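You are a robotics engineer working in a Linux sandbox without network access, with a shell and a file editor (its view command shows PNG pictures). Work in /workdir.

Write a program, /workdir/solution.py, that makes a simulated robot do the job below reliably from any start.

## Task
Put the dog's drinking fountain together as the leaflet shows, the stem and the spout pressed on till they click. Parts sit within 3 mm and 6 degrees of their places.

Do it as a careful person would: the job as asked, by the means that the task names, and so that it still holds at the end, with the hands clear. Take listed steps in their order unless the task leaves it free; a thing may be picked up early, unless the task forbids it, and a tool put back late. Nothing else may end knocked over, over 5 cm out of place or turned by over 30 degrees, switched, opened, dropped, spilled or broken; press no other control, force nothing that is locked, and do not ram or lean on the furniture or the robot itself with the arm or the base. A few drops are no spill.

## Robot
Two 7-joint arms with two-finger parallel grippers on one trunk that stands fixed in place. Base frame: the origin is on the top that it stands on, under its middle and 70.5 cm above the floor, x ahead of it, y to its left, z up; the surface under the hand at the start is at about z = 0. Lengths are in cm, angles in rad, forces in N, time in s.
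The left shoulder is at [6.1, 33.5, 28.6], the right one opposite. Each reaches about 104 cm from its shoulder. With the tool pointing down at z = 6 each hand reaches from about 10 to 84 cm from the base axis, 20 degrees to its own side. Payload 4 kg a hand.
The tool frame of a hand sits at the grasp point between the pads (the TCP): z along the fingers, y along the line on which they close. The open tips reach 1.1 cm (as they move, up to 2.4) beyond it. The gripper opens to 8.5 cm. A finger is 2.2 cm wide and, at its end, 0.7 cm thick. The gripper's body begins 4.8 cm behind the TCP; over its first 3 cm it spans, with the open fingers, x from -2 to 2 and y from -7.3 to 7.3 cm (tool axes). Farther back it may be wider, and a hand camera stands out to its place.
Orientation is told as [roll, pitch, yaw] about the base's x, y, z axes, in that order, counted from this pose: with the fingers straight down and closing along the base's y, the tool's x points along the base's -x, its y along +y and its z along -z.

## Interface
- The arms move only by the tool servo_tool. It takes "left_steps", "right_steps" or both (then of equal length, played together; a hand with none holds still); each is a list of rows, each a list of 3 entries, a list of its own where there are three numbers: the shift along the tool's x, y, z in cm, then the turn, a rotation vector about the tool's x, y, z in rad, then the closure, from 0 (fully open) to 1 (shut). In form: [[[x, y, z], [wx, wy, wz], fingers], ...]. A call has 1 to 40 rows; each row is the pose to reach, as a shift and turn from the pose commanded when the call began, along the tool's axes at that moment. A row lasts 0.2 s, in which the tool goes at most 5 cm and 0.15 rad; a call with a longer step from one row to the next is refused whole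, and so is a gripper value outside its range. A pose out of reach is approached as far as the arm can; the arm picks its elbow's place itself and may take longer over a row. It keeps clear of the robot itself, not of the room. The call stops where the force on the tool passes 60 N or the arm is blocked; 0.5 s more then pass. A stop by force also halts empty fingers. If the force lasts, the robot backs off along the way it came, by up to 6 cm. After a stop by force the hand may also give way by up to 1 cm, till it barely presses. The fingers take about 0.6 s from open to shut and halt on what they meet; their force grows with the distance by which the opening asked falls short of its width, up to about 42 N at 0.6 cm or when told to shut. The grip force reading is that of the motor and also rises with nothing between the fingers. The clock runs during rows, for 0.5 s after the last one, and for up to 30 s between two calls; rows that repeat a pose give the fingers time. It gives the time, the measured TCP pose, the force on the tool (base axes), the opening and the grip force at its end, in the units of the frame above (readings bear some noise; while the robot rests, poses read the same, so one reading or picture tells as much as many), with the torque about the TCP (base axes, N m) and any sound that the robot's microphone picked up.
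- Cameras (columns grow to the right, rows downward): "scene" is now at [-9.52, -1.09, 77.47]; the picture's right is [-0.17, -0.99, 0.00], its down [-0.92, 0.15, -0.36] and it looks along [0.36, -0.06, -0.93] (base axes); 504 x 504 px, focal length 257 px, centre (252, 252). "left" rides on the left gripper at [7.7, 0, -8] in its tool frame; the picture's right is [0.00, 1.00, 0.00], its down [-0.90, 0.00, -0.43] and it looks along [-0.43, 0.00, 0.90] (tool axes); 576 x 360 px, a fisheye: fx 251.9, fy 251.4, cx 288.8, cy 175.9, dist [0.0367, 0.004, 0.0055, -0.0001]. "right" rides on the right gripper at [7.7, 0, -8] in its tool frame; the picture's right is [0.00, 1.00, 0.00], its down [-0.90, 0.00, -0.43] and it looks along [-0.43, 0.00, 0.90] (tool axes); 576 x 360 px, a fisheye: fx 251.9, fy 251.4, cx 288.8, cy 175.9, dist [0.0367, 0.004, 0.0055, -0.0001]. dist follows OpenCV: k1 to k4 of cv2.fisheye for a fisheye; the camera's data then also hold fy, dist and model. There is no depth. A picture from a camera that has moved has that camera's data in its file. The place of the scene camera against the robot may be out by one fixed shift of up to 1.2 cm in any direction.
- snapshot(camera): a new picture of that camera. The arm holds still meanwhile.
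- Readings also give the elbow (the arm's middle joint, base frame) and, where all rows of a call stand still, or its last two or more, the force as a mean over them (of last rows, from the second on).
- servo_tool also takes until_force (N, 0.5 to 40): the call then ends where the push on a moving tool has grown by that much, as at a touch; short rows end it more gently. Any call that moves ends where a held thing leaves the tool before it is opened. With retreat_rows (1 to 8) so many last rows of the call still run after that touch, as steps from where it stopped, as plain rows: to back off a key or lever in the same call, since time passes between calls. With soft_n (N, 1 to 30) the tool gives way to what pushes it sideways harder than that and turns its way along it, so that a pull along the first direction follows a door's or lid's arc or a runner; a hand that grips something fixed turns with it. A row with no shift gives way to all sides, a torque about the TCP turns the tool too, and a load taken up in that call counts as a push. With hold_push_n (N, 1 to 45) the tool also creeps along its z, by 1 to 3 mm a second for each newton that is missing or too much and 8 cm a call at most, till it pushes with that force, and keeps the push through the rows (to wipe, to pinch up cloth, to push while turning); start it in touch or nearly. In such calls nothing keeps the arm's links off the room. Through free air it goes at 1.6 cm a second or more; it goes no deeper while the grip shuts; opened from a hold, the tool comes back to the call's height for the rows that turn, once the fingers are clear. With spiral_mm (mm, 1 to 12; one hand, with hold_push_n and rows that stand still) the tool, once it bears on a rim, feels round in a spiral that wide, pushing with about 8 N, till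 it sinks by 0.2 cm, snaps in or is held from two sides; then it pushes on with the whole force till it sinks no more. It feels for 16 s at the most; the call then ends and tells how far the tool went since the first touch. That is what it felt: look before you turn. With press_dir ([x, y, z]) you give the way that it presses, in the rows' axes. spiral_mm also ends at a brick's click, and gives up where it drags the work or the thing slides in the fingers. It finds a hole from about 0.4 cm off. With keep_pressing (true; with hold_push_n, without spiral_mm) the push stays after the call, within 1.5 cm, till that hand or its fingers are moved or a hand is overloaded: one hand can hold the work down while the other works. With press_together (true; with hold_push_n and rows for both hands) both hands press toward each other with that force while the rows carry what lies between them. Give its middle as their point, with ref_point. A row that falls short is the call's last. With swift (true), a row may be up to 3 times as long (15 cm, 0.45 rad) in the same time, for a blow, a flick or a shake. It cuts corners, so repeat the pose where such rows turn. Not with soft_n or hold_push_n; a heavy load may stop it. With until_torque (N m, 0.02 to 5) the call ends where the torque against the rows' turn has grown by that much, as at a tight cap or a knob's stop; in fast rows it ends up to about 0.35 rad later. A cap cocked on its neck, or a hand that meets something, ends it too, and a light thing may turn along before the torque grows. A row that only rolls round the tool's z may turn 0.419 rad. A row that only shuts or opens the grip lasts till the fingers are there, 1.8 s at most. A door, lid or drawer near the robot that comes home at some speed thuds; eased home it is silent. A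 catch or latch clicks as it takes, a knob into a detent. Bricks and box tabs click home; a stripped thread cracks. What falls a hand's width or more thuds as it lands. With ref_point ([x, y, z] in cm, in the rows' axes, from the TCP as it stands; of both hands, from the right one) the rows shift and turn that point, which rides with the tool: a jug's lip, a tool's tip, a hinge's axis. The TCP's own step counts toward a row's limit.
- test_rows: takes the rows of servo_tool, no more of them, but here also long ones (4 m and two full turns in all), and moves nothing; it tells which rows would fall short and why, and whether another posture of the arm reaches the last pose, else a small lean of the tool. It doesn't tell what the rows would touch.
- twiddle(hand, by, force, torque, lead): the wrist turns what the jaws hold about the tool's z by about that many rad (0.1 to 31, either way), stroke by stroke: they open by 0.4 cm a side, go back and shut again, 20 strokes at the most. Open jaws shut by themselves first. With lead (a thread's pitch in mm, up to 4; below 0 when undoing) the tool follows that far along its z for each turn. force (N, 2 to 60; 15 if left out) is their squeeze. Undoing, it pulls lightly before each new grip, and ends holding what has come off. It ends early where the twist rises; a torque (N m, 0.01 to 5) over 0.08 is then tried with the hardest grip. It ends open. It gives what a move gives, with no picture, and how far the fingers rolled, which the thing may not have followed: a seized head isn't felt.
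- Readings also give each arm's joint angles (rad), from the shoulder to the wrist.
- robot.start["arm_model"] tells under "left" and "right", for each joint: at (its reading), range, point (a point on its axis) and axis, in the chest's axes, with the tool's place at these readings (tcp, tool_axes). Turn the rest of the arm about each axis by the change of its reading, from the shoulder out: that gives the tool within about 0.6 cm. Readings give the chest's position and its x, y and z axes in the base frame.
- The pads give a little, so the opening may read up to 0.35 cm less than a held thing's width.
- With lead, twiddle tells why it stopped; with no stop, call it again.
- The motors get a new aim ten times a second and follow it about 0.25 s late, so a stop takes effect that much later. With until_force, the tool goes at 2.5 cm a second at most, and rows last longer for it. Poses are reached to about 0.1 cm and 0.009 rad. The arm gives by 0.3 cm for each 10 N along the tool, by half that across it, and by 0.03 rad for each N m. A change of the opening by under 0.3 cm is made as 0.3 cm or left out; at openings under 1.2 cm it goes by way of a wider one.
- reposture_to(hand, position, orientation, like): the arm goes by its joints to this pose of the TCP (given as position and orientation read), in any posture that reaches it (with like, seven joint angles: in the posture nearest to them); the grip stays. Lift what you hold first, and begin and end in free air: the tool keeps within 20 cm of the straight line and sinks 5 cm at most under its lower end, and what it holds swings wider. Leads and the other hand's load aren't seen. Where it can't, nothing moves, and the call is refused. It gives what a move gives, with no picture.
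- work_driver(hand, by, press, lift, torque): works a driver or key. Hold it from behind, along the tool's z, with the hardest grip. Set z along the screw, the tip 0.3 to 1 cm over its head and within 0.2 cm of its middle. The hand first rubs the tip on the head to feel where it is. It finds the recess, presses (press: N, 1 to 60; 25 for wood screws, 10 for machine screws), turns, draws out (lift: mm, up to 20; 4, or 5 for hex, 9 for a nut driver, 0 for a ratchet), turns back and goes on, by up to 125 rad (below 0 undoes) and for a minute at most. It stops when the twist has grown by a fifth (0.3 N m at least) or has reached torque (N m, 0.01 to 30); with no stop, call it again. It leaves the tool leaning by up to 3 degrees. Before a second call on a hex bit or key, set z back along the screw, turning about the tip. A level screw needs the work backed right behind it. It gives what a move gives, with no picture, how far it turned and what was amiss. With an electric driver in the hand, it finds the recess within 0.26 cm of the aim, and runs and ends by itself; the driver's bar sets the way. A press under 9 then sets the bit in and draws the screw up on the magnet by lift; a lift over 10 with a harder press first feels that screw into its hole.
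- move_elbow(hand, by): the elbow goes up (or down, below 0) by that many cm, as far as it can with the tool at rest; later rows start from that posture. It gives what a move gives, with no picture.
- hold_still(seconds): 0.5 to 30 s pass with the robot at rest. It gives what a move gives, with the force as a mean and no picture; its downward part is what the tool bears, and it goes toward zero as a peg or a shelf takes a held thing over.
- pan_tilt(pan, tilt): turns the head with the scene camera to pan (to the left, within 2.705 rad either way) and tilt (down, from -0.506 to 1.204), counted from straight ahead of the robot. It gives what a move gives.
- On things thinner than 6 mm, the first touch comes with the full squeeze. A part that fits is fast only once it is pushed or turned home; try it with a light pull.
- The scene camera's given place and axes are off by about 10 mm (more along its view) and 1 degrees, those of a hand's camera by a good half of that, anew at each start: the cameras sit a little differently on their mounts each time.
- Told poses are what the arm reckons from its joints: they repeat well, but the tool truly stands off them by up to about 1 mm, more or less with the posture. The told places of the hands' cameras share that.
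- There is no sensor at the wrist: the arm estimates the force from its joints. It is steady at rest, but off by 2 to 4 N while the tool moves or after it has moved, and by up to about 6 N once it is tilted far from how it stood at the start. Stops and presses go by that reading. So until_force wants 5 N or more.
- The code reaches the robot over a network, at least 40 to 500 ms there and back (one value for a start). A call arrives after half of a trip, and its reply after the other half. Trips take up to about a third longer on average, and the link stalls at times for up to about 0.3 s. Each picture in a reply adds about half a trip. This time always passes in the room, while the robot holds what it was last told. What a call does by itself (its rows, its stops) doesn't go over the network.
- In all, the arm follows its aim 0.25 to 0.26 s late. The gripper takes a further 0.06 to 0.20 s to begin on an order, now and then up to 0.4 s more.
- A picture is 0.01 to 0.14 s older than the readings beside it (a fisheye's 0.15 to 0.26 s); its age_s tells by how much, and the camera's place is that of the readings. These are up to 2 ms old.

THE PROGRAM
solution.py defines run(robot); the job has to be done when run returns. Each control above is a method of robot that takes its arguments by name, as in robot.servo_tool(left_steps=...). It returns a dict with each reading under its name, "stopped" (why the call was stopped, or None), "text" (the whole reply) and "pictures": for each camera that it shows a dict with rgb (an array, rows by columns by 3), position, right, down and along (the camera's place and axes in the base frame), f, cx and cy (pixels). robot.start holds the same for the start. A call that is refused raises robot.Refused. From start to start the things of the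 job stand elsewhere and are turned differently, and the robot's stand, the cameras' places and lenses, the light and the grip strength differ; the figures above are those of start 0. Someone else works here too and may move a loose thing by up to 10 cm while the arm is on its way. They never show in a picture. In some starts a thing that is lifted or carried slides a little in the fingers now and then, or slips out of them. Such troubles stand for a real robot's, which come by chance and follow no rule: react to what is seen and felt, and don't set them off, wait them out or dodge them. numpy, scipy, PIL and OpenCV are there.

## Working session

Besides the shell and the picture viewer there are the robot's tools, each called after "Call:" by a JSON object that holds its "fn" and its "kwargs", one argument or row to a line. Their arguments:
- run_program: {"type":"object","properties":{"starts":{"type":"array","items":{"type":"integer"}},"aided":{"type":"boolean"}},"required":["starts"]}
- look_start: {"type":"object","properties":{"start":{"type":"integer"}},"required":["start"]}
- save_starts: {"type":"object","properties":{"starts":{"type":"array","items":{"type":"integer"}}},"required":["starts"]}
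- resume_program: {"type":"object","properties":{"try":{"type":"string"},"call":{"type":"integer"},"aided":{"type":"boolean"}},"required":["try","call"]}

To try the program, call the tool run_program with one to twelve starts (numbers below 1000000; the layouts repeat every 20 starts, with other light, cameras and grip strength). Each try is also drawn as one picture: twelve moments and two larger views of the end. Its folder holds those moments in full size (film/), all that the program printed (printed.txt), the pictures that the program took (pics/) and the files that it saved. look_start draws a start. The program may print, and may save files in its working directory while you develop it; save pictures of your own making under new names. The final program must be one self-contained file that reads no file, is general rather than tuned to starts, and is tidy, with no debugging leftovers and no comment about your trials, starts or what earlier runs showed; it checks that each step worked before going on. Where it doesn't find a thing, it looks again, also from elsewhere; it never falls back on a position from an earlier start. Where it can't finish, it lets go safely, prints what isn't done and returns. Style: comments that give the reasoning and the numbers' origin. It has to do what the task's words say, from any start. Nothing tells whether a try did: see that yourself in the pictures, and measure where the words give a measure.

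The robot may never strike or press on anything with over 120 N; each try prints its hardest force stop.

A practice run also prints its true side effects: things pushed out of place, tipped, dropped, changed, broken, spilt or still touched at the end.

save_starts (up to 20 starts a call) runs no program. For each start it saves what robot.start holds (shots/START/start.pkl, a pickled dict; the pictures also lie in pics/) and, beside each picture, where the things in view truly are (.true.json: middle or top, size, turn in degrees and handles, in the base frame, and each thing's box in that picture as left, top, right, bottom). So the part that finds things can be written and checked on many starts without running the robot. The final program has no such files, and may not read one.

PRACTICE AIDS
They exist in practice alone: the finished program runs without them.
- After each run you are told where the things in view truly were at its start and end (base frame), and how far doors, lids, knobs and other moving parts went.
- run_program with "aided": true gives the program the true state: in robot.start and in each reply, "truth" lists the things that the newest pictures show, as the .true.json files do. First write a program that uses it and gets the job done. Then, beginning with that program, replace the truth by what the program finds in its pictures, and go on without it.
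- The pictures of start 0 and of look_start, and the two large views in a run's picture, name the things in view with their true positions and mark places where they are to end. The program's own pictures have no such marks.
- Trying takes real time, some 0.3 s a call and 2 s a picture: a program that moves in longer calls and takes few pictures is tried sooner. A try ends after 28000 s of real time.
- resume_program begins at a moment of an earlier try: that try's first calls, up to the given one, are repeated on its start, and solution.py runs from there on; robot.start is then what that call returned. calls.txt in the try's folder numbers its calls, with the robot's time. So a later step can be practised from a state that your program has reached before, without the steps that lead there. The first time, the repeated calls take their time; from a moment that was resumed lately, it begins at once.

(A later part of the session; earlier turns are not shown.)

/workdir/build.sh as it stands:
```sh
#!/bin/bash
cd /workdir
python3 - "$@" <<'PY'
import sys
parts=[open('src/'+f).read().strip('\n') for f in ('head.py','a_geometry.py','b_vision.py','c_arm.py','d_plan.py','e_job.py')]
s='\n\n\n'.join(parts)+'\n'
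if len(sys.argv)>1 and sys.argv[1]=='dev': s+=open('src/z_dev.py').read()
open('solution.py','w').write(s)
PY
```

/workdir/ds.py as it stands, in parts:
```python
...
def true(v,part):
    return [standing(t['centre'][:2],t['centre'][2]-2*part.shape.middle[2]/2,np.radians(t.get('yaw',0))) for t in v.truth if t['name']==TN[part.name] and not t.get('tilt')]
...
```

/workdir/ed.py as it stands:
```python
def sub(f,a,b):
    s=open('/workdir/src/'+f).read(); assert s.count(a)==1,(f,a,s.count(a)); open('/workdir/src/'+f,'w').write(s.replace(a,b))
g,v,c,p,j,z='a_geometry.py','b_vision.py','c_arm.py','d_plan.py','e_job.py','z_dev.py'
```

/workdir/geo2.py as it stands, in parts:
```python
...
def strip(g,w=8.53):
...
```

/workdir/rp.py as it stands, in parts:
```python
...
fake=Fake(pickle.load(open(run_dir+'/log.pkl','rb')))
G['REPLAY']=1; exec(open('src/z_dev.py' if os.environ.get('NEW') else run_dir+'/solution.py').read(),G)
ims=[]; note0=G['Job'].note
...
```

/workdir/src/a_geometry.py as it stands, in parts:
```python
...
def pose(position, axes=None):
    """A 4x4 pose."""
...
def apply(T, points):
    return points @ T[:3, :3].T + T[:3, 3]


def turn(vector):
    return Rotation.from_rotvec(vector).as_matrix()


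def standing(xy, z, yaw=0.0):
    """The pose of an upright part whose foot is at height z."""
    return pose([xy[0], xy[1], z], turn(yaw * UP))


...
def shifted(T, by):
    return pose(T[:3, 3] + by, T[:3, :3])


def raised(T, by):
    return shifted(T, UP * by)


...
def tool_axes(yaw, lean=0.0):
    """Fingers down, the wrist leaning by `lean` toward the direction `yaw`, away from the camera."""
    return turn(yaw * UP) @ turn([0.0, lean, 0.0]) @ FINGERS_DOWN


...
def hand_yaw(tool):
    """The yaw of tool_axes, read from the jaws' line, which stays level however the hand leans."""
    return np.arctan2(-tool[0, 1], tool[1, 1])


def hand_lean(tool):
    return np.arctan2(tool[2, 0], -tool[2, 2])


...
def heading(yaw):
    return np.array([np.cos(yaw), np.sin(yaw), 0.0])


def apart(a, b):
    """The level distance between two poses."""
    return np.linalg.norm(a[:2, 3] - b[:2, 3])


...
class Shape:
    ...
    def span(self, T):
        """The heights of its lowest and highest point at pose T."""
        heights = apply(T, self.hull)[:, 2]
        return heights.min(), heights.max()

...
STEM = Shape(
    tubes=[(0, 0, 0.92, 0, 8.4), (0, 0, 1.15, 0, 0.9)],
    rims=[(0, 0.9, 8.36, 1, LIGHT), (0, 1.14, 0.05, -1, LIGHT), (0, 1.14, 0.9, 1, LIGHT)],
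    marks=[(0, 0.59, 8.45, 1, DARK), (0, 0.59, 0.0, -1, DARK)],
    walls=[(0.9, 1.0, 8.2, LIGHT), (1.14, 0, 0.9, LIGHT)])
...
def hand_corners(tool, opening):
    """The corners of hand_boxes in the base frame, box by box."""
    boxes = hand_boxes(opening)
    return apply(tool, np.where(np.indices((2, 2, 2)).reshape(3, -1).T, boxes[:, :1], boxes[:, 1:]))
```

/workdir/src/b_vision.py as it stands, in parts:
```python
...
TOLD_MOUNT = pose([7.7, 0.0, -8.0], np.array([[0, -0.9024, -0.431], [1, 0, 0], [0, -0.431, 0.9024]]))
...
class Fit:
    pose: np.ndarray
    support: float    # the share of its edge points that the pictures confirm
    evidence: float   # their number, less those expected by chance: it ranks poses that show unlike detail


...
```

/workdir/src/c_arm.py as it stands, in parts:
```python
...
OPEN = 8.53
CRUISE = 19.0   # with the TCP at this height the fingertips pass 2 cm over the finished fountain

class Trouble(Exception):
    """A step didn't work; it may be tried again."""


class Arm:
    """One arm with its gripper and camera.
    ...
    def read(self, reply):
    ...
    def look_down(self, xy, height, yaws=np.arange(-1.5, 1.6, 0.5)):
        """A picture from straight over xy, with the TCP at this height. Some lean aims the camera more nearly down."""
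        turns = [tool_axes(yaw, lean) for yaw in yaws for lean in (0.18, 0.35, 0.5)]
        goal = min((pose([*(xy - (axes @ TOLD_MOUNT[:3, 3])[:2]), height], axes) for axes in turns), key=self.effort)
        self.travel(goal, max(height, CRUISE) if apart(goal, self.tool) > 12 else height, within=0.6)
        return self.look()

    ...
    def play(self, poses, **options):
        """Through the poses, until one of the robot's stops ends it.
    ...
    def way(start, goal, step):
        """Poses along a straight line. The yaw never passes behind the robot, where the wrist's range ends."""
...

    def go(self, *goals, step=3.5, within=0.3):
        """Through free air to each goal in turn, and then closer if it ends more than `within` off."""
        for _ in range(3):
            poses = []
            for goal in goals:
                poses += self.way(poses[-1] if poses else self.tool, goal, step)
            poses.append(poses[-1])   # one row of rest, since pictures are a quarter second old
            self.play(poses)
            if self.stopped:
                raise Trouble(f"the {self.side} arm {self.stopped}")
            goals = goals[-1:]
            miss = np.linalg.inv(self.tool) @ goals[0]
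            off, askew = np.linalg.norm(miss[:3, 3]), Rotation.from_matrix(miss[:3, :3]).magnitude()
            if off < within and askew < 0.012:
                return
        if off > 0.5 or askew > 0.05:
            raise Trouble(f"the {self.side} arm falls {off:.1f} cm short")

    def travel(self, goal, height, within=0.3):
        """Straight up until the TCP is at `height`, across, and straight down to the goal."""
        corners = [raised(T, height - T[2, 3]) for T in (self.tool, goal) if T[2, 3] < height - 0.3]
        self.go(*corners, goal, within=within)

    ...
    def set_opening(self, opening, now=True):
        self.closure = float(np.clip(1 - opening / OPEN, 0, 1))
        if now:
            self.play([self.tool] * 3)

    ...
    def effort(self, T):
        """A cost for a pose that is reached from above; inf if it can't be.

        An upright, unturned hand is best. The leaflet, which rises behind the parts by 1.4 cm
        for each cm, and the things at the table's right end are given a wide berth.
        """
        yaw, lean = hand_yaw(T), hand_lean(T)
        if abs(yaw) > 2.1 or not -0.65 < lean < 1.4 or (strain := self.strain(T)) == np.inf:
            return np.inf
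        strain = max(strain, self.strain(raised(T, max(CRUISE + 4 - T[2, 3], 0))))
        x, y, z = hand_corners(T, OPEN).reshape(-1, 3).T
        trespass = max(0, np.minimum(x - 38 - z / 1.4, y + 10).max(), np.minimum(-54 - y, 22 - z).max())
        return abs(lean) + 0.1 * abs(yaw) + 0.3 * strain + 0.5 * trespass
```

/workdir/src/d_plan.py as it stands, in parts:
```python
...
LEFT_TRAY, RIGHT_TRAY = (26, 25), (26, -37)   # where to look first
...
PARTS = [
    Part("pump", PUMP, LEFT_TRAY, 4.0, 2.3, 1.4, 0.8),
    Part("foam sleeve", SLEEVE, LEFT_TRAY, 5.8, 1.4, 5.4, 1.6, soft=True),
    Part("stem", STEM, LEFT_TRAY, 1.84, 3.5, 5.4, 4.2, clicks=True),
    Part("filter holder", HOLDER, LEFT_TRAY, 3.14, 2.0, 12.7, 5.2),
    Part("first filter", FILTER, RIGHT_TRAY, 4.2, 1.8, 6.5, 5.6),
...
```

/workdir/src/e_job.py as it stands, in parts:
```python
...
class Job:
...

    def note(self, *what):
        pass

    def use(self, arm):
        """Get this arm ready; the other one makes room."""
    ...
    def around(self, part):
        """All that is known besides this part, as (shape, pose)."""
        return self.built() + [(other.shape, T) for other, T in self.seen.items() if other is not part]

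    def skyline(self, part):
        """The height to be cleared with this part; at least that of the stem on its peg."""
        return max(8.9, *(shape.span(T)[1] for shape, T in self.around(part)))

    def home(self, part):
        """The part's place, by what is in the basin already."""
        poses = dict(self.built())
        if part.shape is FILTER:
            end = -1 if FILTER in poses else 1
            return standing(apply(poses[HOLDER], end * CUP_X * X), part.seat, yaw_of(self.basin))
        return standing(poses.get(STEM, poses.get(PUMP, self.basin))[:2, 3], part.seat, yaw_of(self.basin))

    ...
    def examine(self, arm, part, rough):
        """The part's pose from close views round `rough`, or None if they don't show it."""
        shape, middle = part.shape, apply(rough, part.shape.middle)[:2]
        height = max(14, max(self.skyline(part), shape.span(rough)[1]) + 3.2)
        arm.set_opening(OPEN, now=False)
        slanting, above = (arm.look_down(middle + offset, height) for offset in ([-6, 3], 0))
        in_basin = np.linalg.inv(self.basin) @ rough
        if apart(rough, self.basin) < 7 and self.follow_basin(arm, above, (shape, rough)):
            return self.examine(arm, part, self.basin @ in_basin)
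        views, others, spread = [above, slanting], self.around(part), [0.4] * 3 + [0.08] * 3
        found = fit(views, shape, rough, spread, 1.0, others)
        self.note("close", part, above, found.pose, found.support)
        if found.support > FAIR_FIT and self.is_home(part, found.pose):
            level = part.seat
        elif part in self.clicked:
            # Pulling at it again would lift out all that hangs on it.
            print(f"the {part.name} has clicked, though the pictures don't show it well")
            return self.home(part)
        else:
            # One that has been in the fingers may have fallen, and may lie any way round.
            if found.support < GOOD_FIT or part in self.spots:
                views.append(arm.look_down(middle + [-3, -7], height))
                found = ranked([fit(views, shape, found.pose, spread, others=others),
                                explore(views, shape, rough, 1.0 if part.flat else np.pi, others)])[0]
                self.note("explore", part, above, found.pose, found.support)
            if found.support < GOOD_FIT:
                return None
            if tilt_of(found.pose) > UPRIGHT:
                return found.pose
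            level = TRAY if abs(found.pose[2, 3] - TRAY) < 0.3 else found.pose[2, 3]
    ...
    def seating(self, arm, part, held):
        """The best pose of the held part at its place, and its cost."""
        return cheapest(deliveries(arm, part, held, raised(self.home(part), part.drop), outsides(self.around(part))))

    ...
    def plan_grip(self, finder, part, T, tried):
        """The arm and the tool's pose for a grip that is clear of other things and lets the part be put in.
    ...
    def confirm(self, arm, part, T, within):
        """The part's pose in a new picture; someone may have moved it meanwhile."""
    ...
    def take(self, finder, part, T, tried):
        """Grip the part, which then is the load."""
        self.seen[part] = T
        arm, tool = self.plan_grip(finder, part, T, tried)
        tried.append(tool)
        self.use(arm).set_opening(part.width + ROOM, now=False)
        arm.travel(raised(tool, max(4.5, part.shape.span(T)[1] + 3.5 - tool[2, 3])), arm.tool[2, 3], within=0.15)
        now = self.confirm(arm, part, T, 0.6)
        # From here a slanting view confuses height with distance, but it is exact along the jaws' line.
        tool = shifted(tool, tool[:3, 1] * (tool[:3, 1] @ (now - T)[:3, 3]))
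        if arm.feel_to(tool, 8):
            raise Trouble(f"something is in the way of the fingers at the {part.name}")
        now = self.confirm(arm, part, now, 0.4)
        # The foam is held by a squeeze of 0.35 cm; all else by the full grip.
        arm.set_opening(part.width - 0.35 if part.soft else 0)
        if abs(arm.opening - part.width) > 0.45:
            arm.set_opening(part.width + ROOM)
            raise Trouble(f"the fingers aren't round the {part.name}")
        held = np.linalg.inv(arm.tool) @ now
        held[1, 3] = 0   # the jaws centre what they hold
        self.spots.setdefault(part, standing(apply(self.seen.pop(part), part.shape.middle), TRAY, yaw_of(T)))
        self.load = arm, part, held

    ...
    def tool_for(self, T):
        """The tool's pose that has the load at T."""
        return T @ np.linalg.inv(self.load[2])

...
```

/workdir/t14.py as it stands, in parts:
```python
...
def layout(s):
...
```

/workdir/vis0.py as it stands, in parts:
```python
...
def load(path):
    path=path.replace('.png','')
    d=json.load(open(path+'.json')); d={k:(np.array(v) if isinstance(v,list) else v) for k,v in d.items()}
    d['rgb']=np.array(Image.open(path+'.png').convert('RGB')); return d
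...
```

View /workdir/runs/022_start3/film.png

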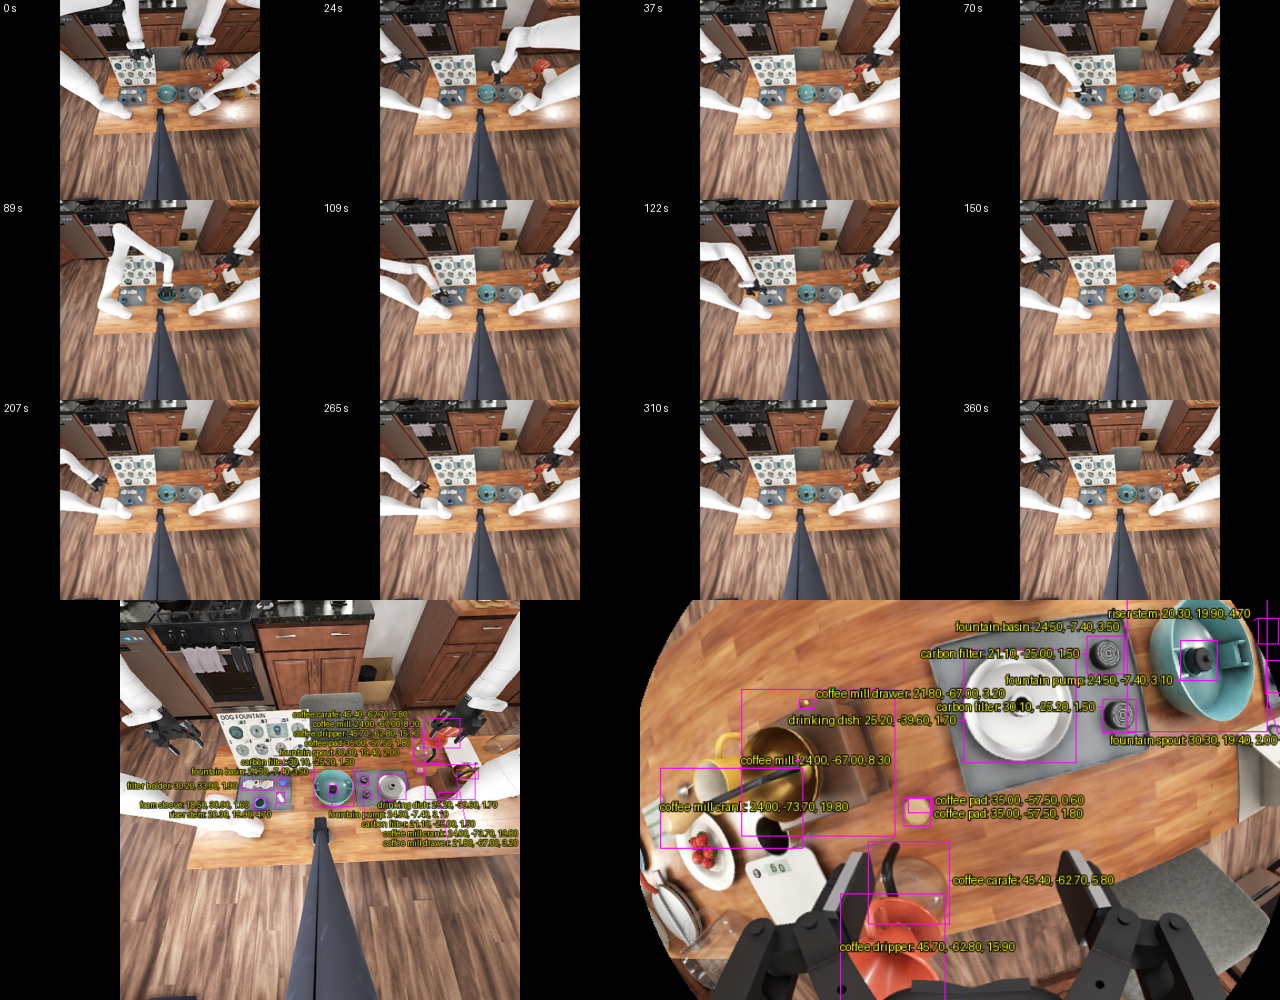

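```bash
cd /workdir && python3 - <<'E'
import pickle,glob,numpy as np
np.set_printoptions(precision=2,suppress=True,linewidth=200)
L=pickle.load(open('runs/022_start3/log.pkl','rb'))
for i in (55,57,58,61,63,74,76,119,121):
    n,kw,r=L[i]; h='left' if i<70 else 'right'
    print(i,n,r.get('time'),r.get(h+'_position'),r.get(h+'_orientation'),r.get(h+'_elbow'),r.get(h+'_joint angles'),r.get(h+'_force'),r.get('stopped'))
print(L[0][2]['arm_model']['left'])
E
grep -h "test_rows" runs/*/calls.txt | head -3; grep -l test_rows runs/*/solution.py | head -3
```

```text
55 servo_tool 105.7 [20.78, 37.62, 7.7] [0.002, 0.374, 0.264] [19.69, 64.91, 52.3] [-1.136, 0.986, -1.363, 2.388, 0.866, 1.136, 1.965] [1.9, -0.6, -0.6] None
57 servo_tool 108.9 [20.77, 37.16, 3.6] [-0.009, 0.38, 0.26] [23.1, 65.51, 49.19] [-1.059, 1.073, -1.229, 2.416, 1.012, 1.051, 1.883] [0.0, -0.5, 0.0] stopped in row 11 (left hand): the force on the tool changed by as much as was asked; the commanded pose now lies on the row's line, as far along as the tool got
58 servo_tool 110.7 [20.85, 37.12, 14.08] [0.0, 0.375, 0.264] [15.41, 63.21, 56.32] [-1.234, 0.866, -1.559, 2.313, 0.651, 1.271, 2.075] [1.0, -0.9, -0.7] None
61 servo_tool 115.4 [18.19, 33.14, 19.42] [-0.002, 0.333, 0.002] [15.0, 59.29, 60.21] [-1.19, 0.735, -1.831, 2.323, 0.475, 1.349, 2.15] [1.9, -0.7, -1.2] None
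63 servo_tool 116.9 [18.24, 33.12, 19.44] [0.0, 0.335, 0.002] [15.1, 59.19, 60.21] [-1.187, 0.733, -1.829, 2.321, 0.473, 1.351, 2.15] [1.9, -0.7, -1.2] None
74 servo_tool 150.1 [16.84, -39.1, 21.28] [0.0, 0.18, -1.045] [-8.5, -49.78, 64.4] [-2.218, 0.567, -2.087, 2.36, 0.358, 1.213, 1.979] [2.0, 0.3, -1.5] None
76 servo_tool 151.6 [16.86, -39.11, 21.3] [0.0, 0.18, -1.045] [-8.51, -49.81, 64.41] [-2.218, 0.567, -2.087, 2.358, 0.358, 1.215, 1.979] [3.0, 0.7, -2.3] None
119 servo_tool 323.3 [4.05, -2.16, 19.02] [-0.004, 0.173, 0.002] [19.31, -25.61, 67.81] [0.569, 0.382, -1.138, 2.082, 0.225, 0.89, 1.326] [-0.4, -0.6, -1.9] None
121 servo_tool 324.8 [4.12, -2.18, 19.02] [0.0, 0.173, 0.002] [19.21, -25.8, 67.91] [0.562, 0.379, -1.141, 2.086, 0.223, 0.887, 1.33] [-0.2, -0.4, -1.9] None
{'at': [0.29234, 0.16476, -0.40439, 1.53921, 0.06545, 1.45089, 2.44049], 'range': [[-3.05433, 3.05433], [-2.19911, 2.19911], [-3.05433, 3.05433], [0.03491, 2.53073], [-3.05433, 3.05433], [-2.04204, 2.04204], [-3.05433, 3.05433]], 'point': [[6.0, 33.0, -12.83], [6.15, 33.51, 0.0], [9.64, 33.13, 20.76], [12.54, 31.65, 41.55], [27.97, 17.83, 39.1], [36.0, 11.05, 37.83], [36.0, 11.04, 21.09]], 'axis': [[0.0, 0.0, -1.0], [0.2883, 0.9576, 0.0], [0.1571, -0.0473, 0.9865], [0.6366, 0.7685, -0.0645], [0.7596, -0.6393, -0.1196], [0.644, 0.7651, 0.0005], [0.0003, 0.0004, -1.0]], 'slides': [False, False, False, False, False, False, False], 'tcp': [36.0, 11.04, 6.88], 'tool_axes': [[-1.0, -0.0014, -0.0003], [-0.0014, 1.0, 0.0004], [0.0003, 0.0004, -1.0]]}
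runs/007_start1/solution.py
runs/008_start1/solution.py
runs/009_start1/solution.py
```

```bash
cd /workdir && python3 - <<'E'
from ed import *
sub(c,'''

class Trouble(Exception):
    """A step didn't work; it may be tried again."""
''','''COLUMNS = np.array([[6.1, 33.5], [6.1, -33.5], [-9.5, 0.0]])   # the arms' bases and the head's mast
COLUMN_RADIUS = 6.6   # the robot stops a hand 5.6 cm from their axes


class Trouble(Exception):
    """A step didn't work; it may be tried again."""


def off_columns(xy):
    """The nearest place to xy that has room for a hand's camera, which reaches 3 cm past its lens."""
    for column in COLUMNS:
        xy = column + (xy - column) * max(1, (COLUMN_RADIUS + 3) / np.linalg.norm(xy - column))
    return xy
''')
sub(c,'''        turns = [tool_axes(yaw, lean) for yaw in yaws for lean in (0.18, 0.35, 0.5)]
        goal = min((pose([*(xy - (axes @ TOLD_MOUNT[:3, 3])[:2]), height], axes) for axes in turns), key=self.effort)
        self.travel(goal, max(height, CRUISE) if apart(goal, self.tool) > 12 else height, within=0.6)
''','''        xy, turns = off_columns(xy), [tool_axes(yaw, lean) for yaw in yaws for lean in (0.18, 0.35, 0.5)]
        goal = min((pose([*(xy - (axes @ TOLD_MOUNT[:3, 3])[:2]), height], axes) for axes in turns), key=self.effort)
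        self.travel(goal, max(height, CRUISE) if apart(goal, self.tool) > 12 else height, within=0.6, enough=4.0)
''')
sub(c,'''    def go(self, *goals, step=3.5, within=0.3):
        """Through free air to each goal in turn, and then closer if it ends more than `within` off."""
''','''    def go(self, *goals, step=3.5, within=0.3, enough=0.5):
        """Through free air to each goal in turn. It tries for `within` cm and insists on `enough`."""
''')
sub(c,'''            goals = goals[-1:]
            miss = np.linalg.inv(self.tool) @ goals[0]
''','''            goals = goals[-1:] if apart(self.tool, goals[-1]) < 1 else goals[-2:]   # no cutting of the last corner
            miss = np.linalg.inv(self.tool) @ goals[-1]
''')
sub(c,"        if off > 0.5 or askew > 0.05:\n","        if max(off, 10 * askew) > enough:\n")
sub(c,'''    def travel(self, goal, height, within=0.3):''','''    def travel(self, goal, height, **precision):''')
sub(c,"self.go(*corners, goal, within=within)","self.go(*corners, goal, **precision)")
sub(c,'''        x, y, z = hand_corners(T, OPEN).reshape(-1, 3).T
''','''        corners = hand_corners(T, OPEN).reshape(-1, 3)
        if np.linalg.norm(corners[:, None, :2] - COLUMNS, axis=-1).min() < COLUMN_RADIUS:
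            return np.inf
        x, y, z = corners.T
''')
sub(j,'''        slanting, above = (arm.look_down(middle + offset, height) for offset in ([-6, 3], 0))
''','''        # About 7 cm aside: toward the robot, unless its own columns are in the way.
        asides = sorted(middle + [[-6, 3], [-3, -7], [2, 7], [6, -3]], key=lambda xy: np.linalg.norm(off_columns(xy) - xy) > 1)
        slanting, above = (arm.look_down(xy, height) for xy in (asides[0], middle))
''')
sub(j,"views.append(arm.look_down(middle + [-3, -7], height))","views.append(arm.look_down(asides[1], height))")
sub(j,'''        now = self.confirm(arm, part, T, 0.6)
''','''        now = self.confirm(arm, part, T, 0.6)
        if apart(now, T) > 0.25:   # it may just have begun to move
            now = self.confirm(arm, part, now, 0.1)
''')
E
cat t14.py; grep -n "within=" src/*.py
```

```text
"""offline planning on true layouts"""
from ds import *
def layout(s):
    st=pickle.load(open(f'shots/{s}/start.pkl','rb')); T=[]
    for f in sorted(glob.glob(f'shots/{s}/pics/*scene*.true.json')):
        d=json.load(open(f)); T+=d if isinstance(d,list) else d['things']
    class R: start=st
    job=Job(R); job.sighted=job.arms[:]
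    b=[t for t in T if t['name']=='fountain basin'][0]; job.basin=standing(b['centre'][:2],0,wrap(np.radians(b['yaw'])+np.pi/2,np.pi)-np.pi/2)
    for p in PARTS:
        L=[t for t in T if t['name']==TN[p.name]]
        if not L: print('missing',p.name); continue
        t=L[-1 if 'second' in p.name else 0]; job.seen[p]=standing(t['centre'][:2],TRAY,np.radians(t.get('yaw',0)) if p.swivels else 0)
    return job
if __name__=='__main__':
  only=os.environ.get('ONLY') if 'os' in globals() else None
  import os
  for s in map(int,sys.argv[1:]):
    job=layout(s); out=[]; t0=time.process_time()
    if os.environ.get('ONLY'): job.sighted=[a for a in job.arms if a.side==os.environ['ONLY']]
    for p in PARTS:
        T=job.seen[p]; finder=max(job.sighted,key=lambda a:a.out*(T[1,3]-job.basin[1,3]))
        try:
            arm,tool=job.plan_grip(finder,p,T,[]); held=np.linalg.inv(tool)@T; G,c=job.seating(arm,p,held)
            out.append('%s%+.1f/%.2f>%s'%(arm.side[0],hand_yaw(tool),hand_lean(tool),'none' if G is None else '%+.1f(%.1f)'%(hand_yaw(G@np.linalg.inv(held)),c)))
        except Trouble: out.append('FAIL')
        job.spots[p]=job.seen.pop(p); job.placed[p]=np.linalg.inv(job.basin)@job.home(p)
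    print(s,' '.join(out),'cpu %.0f'%(time.process_time()-t0),flush=True)
src/b_vision.py:215:def search(view, shape, rests, spread, others=(), within=21):
src/c_arm.py:68:        self.travel(goal, max(height, CRUISE) if apart(goal, self.tool) > 12 else height, within=0.6, enough=4.0)
src/c_arm.py:102:    def go(self, *goals, step=3.5, within=0.3, enough=0.5):
src/c_arm.py:163:                self.travel(pose([32, 50 * self.out, 29], tool_axes(0.3 * self.out, 0.2)), 24, within=1.0)
src/e_job.py:133:            rim = search(view, BASIN, [np.eye(4)], [1, 1, 0.05, 0, 0, 0], others, within=14)[0]
src/e_job.py:205:                fits += search(view, part.shape, part.rests(z, fallen=True), spread, others, within=9)
src/e_job.py:326:        arm.travel(raised(tool, max(4.5, part.shape.span(T)[1] + 3.5 - tool[2, 3])), arm.tool[2, 3], within=0.15)
src/e_job.py:387:        arm.go(raised(arm.tool, max(0, height - part.shape.span(arm.tool @ held)[0])), step=2.5, within=1.0)
src/e_job.py:433:        arm.travel(self.tool_for(raised(T, part.entry + 0.8 - T[2, 3])), arm.tool[2, 3], within=0.15)
src/e_job.py:435:        arm.go(self.tool_for(raised(T, part.entry + 0.5 - T[2, 3])), within=0.08)
src/e_job.py:481:        arm.travel(raised(tool, 1), CRUISE + 1, within=0.1)
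```

```bash
cd /workdir && ./build.sh dev && (python3 t14.py $(seq 0 9) > /tmp/a.txt & python3 t14.py $(seq 10 19) > /tmp/b.txt; wait; cat /tmp/a.txt /tmp/b.txt); python3 - <<'E'
import json,glob
d=json.load(open(glob.glob('/workdir/shots/3/pics/*scene*.true.json')[0])); d=d if isinstance(d,list) else d['things']
for t in d:
    if 'tray' in t['name'] or 'basin' in t['name']: print(t)
E
```

```text
0 l-0.5/0.15>+0.2(0.2) l-0.0/0.30>-0.2(0.3) l+0.3/-0.00>+0.0(0.0) l+1.7/-0.00>+1.8(0.2) r-0.0/0.15>-1.0(0.7) r-0.3/-0.00>-1.2(0.6) r-0.8/-0.00>-0.0(0.1) l-0.0/-0.00>+0.0(0.0) cpu 6
1 l+0.5/0.15>-0.0(0.2) l+0.3/0.22>-0.0(0.2) l+0.3/-0.00>+0.0(0.0) l+1.6/-0.00>+1.6(0.2) r-0.0/0.30>-1.2(0.9) r-0.3/-0.00>-1.5(0.7) r-0.8/-0.00>-0.0(0.1) l-0.0/-0.00>+0.0(0.0) cpu 4
2 l+0.3/0.30>-0.0(0.4) l-0.0/0.37>+0.2(0.4) l-0.3/0.07>+0.0(0.1) l+1.6/-0.00>+1.4(0.2) r+0.5/0.22>-1.2(0.8) r-0.0/-0.00>-1.5(0.7) r-0.5/0.15>+0.0(0.2) l-0.0/-0.00>-0.0(0.0) cpu 6
3 l+0.3/0.37>-0.0(0.4) l-0.0/0.37>-0.0(0.4) l-0.8/0.15>+0.0(0.1) l+1.6/0.22>+1.6(0.4) r-0.0/0.30>-1.2(0.9) r-0.0/-0.00>-1.5(0.7) r-0.5/0.22>+0.0(0.3) l-0.0/-0.00>-0.0(0.0) cpu 6
4 l+0.3/0.45>-0.0(0.6) l-0.0/0.45>+0.0(0.5) l-0.3/0.15>+0.0(0.1) l+1.6/-0.30>+1.5(0.5) r-0.0/0.30>-1.2(0.9) r-0.0/-0.00>-1.5(0.7) r-0.5/0.22>-0.0(0.3) l-0.0/-0.00>+0.0(0.0) cpu 5
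5 l+0.5/0.15>-0.0(0.2) l+0.3/0.22>-0.0(0.2) l-0.3/-0.00>+0.0(0.0) l+1.6/-0.00>+1.6(0.2) r-0.3/0.30>-1.2(0.9) r-0.3/-0.00>-1.5(0.7) r-0.8/-0.00>-0.0(0.1) l-0.0/-0.00>+0.0(0.0) cpu 5
6 l+0.8/-0.08>-0.0(0.1) l-0.3/0.22>-0.0(0.2) l+0.3/-0.00>-0.0(0.0) l+1.6/-0.00>+1.4(0.2) r-0.3/0.22>-1.2(0.8) r-0.3/-0.00>-1.5(0.7) r-1.6/-0.15>+0.0(0.2) l-0.0/-0.00>+0.0(0.0) cpu 5
7 l+2.1/-0.08>-0.0(0.1) l-0.0/0.22>-0.0(0.2) l-0.3/-0.00>+0.0(0.0) l+1.5/-0.00>+1.6(0.2) r-0.0/0.22>-1.2(0.8) r-0.3/-0.00>-1.2(0.6) r-1.0/-0.00>+0.0(0.1) l-0.0/-0.00>-0.0(0.0) cpu 5
8 l+2.1/-0.15>+0.0(0.2) l-0.0/0.22>+0.0(0.2) l-0.3/-0.00>+0.0(0.0) l+1.6/-0.00>+1.5(0.2) r-0.0/0.30>-1.2(0.9) r-0.3/-0.00>-1.5(0.7) r-1.6/-0.00>+0.0(0.1) l-0.0/-0.00>+0.0(0.0) cpu 5
9 l+0.3/0.37>-0.0(0.5) l-0.0/0.37>-0.0(0.4) l-0.0/0.22>-0.0(0.2) l+1.5/0.30>+1.6(0.5) r-0.0/0.37>-1.2(1.0) r-0.0/0.07>-1.5(0.8) r-0.5/0.15>-0.0(0.2) l-0.0/-0.00>-0.0(0.0) cpu 5
10 l+0.8/-0.00>+0.0(0.0) l-0.0/0.15>+0.0(0.1) l+0.3/-0.00>+0.0(0.0) l+1.6/-0.00>+1.9(0.3) r-0.5/0.22>-0.8(0.8) r-0.5/-0.00>-1.0(0.6) r-1.6/-0.23>+0.0(0.3) l-0.0/-0.00>+0.0(0.0) cpu 5
11 l-0.8/0.22>+0.2(0.3) l-0.0/0.37>-0.2(0.4) l-0.3/-0.00>-0.0(0.0) l+1.6/-0.00>+1.9(0.3) r-0.0/0.30>-1.0(0.9) r-0.3/-0.00>-1.0(0.6) r-1.0/0.07>+0.0(0.2) l-0.0/-0.00>+0.0(0.0) cpu 5
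12 l+0.3/0.22>-0.3(0.3) l-0.0/0.22>+0.0(0.2) l+0.3/-0.00>-0.0(0.0) l+1.4/-0.00>+1.8(0.2) r-0.0/0.15>-1.0(0.7) r-0.3/-0.00>-1.2(0.6) r-0.8/-0.00>+0.0(0.1) l-0.0/-0.00>+0.0(0.0) cpu 5
13 l+0.3/0.22>-0.0(0.3) l+0.3/0.22>-0.0(0.2) l+0.3/0.07>-0.0(0.1) l+1.4/-0.00>+1.4(0.2) r-0.3/0.37>-1.2(1.0) r-0.3/0.07>-1.5(0.8) r-0.8/-0.00>+0.0(0.1) l-0.0/-0.00>+0.0(0.0) cpu 5
14 l+0.3/0.37>-0.0(0.4) l-0.0/0.37>-0.0(0.4) l-0.5/0.07>+0.0(0.1) l+1.5/-0.15>+1.6(0.4) r-0.0/0.37>-1.0(1.0) r-0.0/0.07>-1.5(0.8) r-1.0/0.07>+0.0(0.2) l-0.0/-0.00>-0.0(0.0) cpu 6
15 l-0.8/0.15>-0.0(0.2) l-0.0/0.30>-0.0(0.3) l-0.3/-0.00>+0.0(0.0) l+1.5/-0.00>+1.6(0.2) r-0.3/0.22>-1.2(0.8) r-0.3/-0.00>-1.2(0.6) r-1.0/-0.00>+0.0(0.1) l-0.0/-0.00>-0.0(0.0) cpu 5
16 l-0.5/0.07>+0.0(0.1) l-0.0/0.22>-0.0(0.2) l-0.3/-0.00>-0.0(0.0) l+1.6/-0.00>+1.7(0.2) r-0.0/0.22>-1.0(0.8) r-0.3/-0.00>-1.2(0.6) r-0.8/-0.00>-0.0(0.1) l-0.0/-0.00>-0.0(0.0) cpu 5
17 l+0.3/0.37>-0.2(0.5) l+0.3/0.37>+0.3(0.4) l-0.3/0.15>-0.0(0.1) l+1.6/-0.15>+1.4(0.3) r-0.0/0.37>-1.2(1.0) r-0.0/0.07>+1.0(0.8) r-0.8/0.15>+0.0(0.2) l-0.0/-0.00>+0.0(0.0) cpu 5
18 l+1.6/-0.15>-0.0(0.2) l-0.0/0.30>+0.0(0.3) l+0.3/-0.00>+0.0(0.0) l+1.7/-0.00>+1.5(0.2) r-0.0/0.22>-1.2(0.8) r-0.3/-0.00>-1.5(0.7) r-0.8/-0.00>+0.0(0.1) l-0.0/-0.00>+0.0(0.0) cpu 5
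19 l+0.5/0.15>-0.2(0.2) l+0.3/0.22>-0.0(0.2) l+0.3/-0.00>+0.0(0.0) l+1.5/-0.00>+1.4(0.2) r-0.3/0.30>-1.5(0.9) r-0.3/-0.00>-1.5(0.7) r-0.8/-0.00>+0.0(0.1) l-0.0/-0.00>-0.0(0.0) cpu 5
{'name': 'fountain basin', 'centre': [24.5, -7.4, 3.5], 'size': [20.1, 20.1, 7.0], 'yaw': -90.0, 'tilt': 0, 'foot_top_z': [0.0, 7.0], 'box': [244, 213, 294, 260]}
{'name': 'filter tray', 'centre': [25.3, -34.6, 0.6], 'size': [30.0, 22.0, 1.2], 'yaw': -92.0, 'tilt': 0, 'foot_top_z': [0.0, 1.2], 'box': [294, 214, 365, 261]}
{'name': 'pump tray', 'centre': [25.4, 29.9, 1.2], 'size': [30.0, 22.0, 2.4], 'yaw': -90.0, 'tilt': 0, 'foot_top_z': [0.0, 2.4], 'box': [145, 219, 217, 267]}
```

```bash
cd /workdir && cat > t24.py <<'E'
"""offline planning with one thing moved by up to 10 cm"""
from t14 import *
from scipy.spatial import cKDTree
rng=np.random.default_rng(int(sys.argv[1])); n=0; bad=0
while n<int(sys.argv[2]):
    s=rng.integers(20); job=layout(s); k=rng.integers(8); part=PARTS[k]
    d=json.load(open(glob.glob(f'shots/{s}/pics/*scene*.true.json')[0])); d=d if isinstance(d,list) else d['things']
    tray=[t for t in d if t['name']==('pump tray' if part.tray is LEFT_TRAY else 'filter tray')][0]; TT=standing(tray['centre'][:2],0,np.radians(tray['yaw']))
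    for p in PARTS[:k]: job.spots[p]=job.seen.pop(p); job.placed[p]=np.linalg.inv(job.basin)@job.home(p)
    by=heading(rng.uniform(0,6.3))*rng.uniform(3,10)
    if part.shape is STEM or rng.random()<0.3:
        job.basin=shifted(job.basin,by); what='basin'
        if min(np.linalg.norm(apply(T,p.shape.hull)[:,:2]-job.basin[:2,3],axis=1).min() for p,T in job.seen.items())<11: continue
    else:
        T=shifted(job.seen[part],by)@standing((0,0),0,rng.uniform(-.5,.5)); pts=apply(T,part.shape.hull); what='part'
        if (abs(apply(np.linalg.inv(TT),pts)[:,:2])>[14.7,10.7]).any(): continue
        oth=np.vstack([apply(T2,sh.hull) for sh,T2 in job.around(part)])
        if cKDTree(oth[:,:2]).query(pts[:,:2])[0].min()<0.7 or min(apart(T,T2) for sh,T2 in job.around(part))<4: continue
        job.seen[part]=T
    n+=1; T=job.seen[part]; finder=max(job.sighted,key=lambda a:a.out*(T[1,3]-job.basin[1,3]))
    try:
        arm,tool=job.plan_grip(finder,part,T,[]); held=np.linalg.inv(tool)@T; G,c=job.seating(arm,part,held)
        if G is None or c>1.5: print(s,what,part.name,T[:2,3],job.basin[:2,3],'%s%+.1f/%.2f>%s'%(arm.side[0],hand_yaw(tool),hand_lean(tool),'none' if G is None else '%+.1f(%.1f)'%(hand_yaw(G@np.linalg.inv(held)),c)))
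    except Trouble: print(s,what,part.name,T[:2,3],job.basin[:2,3],'FAIL'); bad+=1
print(n,bad)
E
(python3 t24.py 1 200 > /tmp/a.txt & python3 t24.py 2 200 > /tmp/b.txt; wait; cat /tmp/a.txt /tmp/b.txt)
```

```text
Traceback (most recent call last):
  File "/workdir/t24.py", line 8, in <module>
    tray=[t for t in d if t['name']==('pump tray' if part.tray is LEFT_TRAY else 'filter tray')][0]; TT=standing(tray['centre'][:2],0,np.radians(tray['yaw']))
         ~~~~~~~~~~~~~~~~~~~~~~~~~~~~~~~~~~~~~~~~~~~~~~~~~~~~~~~~~~~~~~~~~~~~~~~~~~~~~~~~~~~~~~~^^^
IndexError: list index out of range
Traceback (most recent call last):
  File "/workdir/t24.py", line 8, in <module>
    tray=[t for t in d if t['name']==('pump tray' if part.tray is LEFT_TRAY else 'filter tray')][0]; TT=standing(tray['centre'][:2],0,np.radians(tray['yaw']))
         ~~~~~~~~~~~~~~~~~~~~~~~~~~~~~~~~~~~~~~~~~~~~~~~~~~~~~~~~~~~~~~~~~~~~~~~~~~~~~~~~~~~~~~~^^^
IndexError: list index out of range
```

```bash
cd /workdir && python3 - <<'E'
s=open('t24.py').read()
s=s.replace("""    tray=[t for t in d if t['name']==('pump tray' if part.tray is LEFT_TRAY else 'filter tray')][0]; TT""","""    tray=[t for t in d if t['name']==('pump tray' if part.tray is LEFT_TRAY else 'filter tray')]
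    if not tray or len(job.seen)<8: continue
    tray=tray[0]; TT""")
open('t24.py','w').write(s)
E
(python3 t24.py 1 200 > /tmp/a.txt & python3 t24.py 2 200 > /tmp/b.txt; wait; cat /tmp/a.txt /tmp/b.txt)
```

```text
200 0
200 0
```

```bash
cd /workdir && cat > src/y_faults.py <<'E'

# ======== dev faults
_carry=Job.carry; _click=Job.click; _F={}
def _drop(self):
    arm,part,held=self.load; c=arm.closure; print('FAULT: dropping',part.name,(arm.tool@held)[:3,3])
    arm.set_opening(part.width+0.8); arm.closure=c; arm.play([arm.tool]*3)
def carry(self,T):
    arm,part,held=self.load
    if 'rng' not in _F:
        _F['rng']=r=np.random.default_rng(int(self.robot.start['pictures']['scene']['rgb'].sum())); _F['todo']={PARTS[i]:r.choice(['lift','lift','carry','carry','end']) for i in r.choice(8,N_FAULTS,replace=False)}
    r=_F['rng']; kind=_F['todo'].pop(part,None)
    if kind=='lift':
        arm.go(raised(arm.tool,r.uniform(1.5,9)),within=1); _drop(self)
    elif kind:
        height=self.skyline(part)+2
        arm.go(raised(arm.tool,max(0,height-part.shape.span(arm.tool@held)[0])),step=2.5,within=1.0)
        w=arm.way(arm.tool,raised(self.tool_for(T),height-part.shape.span(T)[0]),1.0); arm.go(w[int(r.uniform(0,len(w))) if kind=='carry' else -1],within=1); _drop(self)
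    _carry(self,T)
def click(self,arm,part):
    if NO_SNAP and part not in _F: _F[part]=1; print('FAULT: no press'); return
    _click(self,arm,part)
Job.carry=carry; Job.click=click
E
cat > build.sh <<'E'
#!/bin/bash
cd /workdir
python3 - "$@" <<'PY'
import sys,re
parts=[open('src/'+f).read().strip('\n') for f in ('head.py','a_geometry.py','b_vision.py','c_arm.py','d_plan.py','e_job.py')]
s='\n\n\n'.join(parts)+'\n'
if len(sys.argv)>1:
    s+=open('src/z_dev.py').read()
    if len(sys.argv)>2: s+='N_FAULTS,NO_SNAP=%s,%s\n'%tuple(sys.argv[2:4])+open('src/y_faults.py').read()
else:
    s=s.replace('    def note(self, *what):\n        pass\n\n','')
    s=re.sub(r'^ *self\.note\(.*\n','',s,flags=re.M)
open('solution.py','w').write(s)
PY
E
./build.sh dev 2 1 && python3 -c "import solution"
```

```text
(no output)
```

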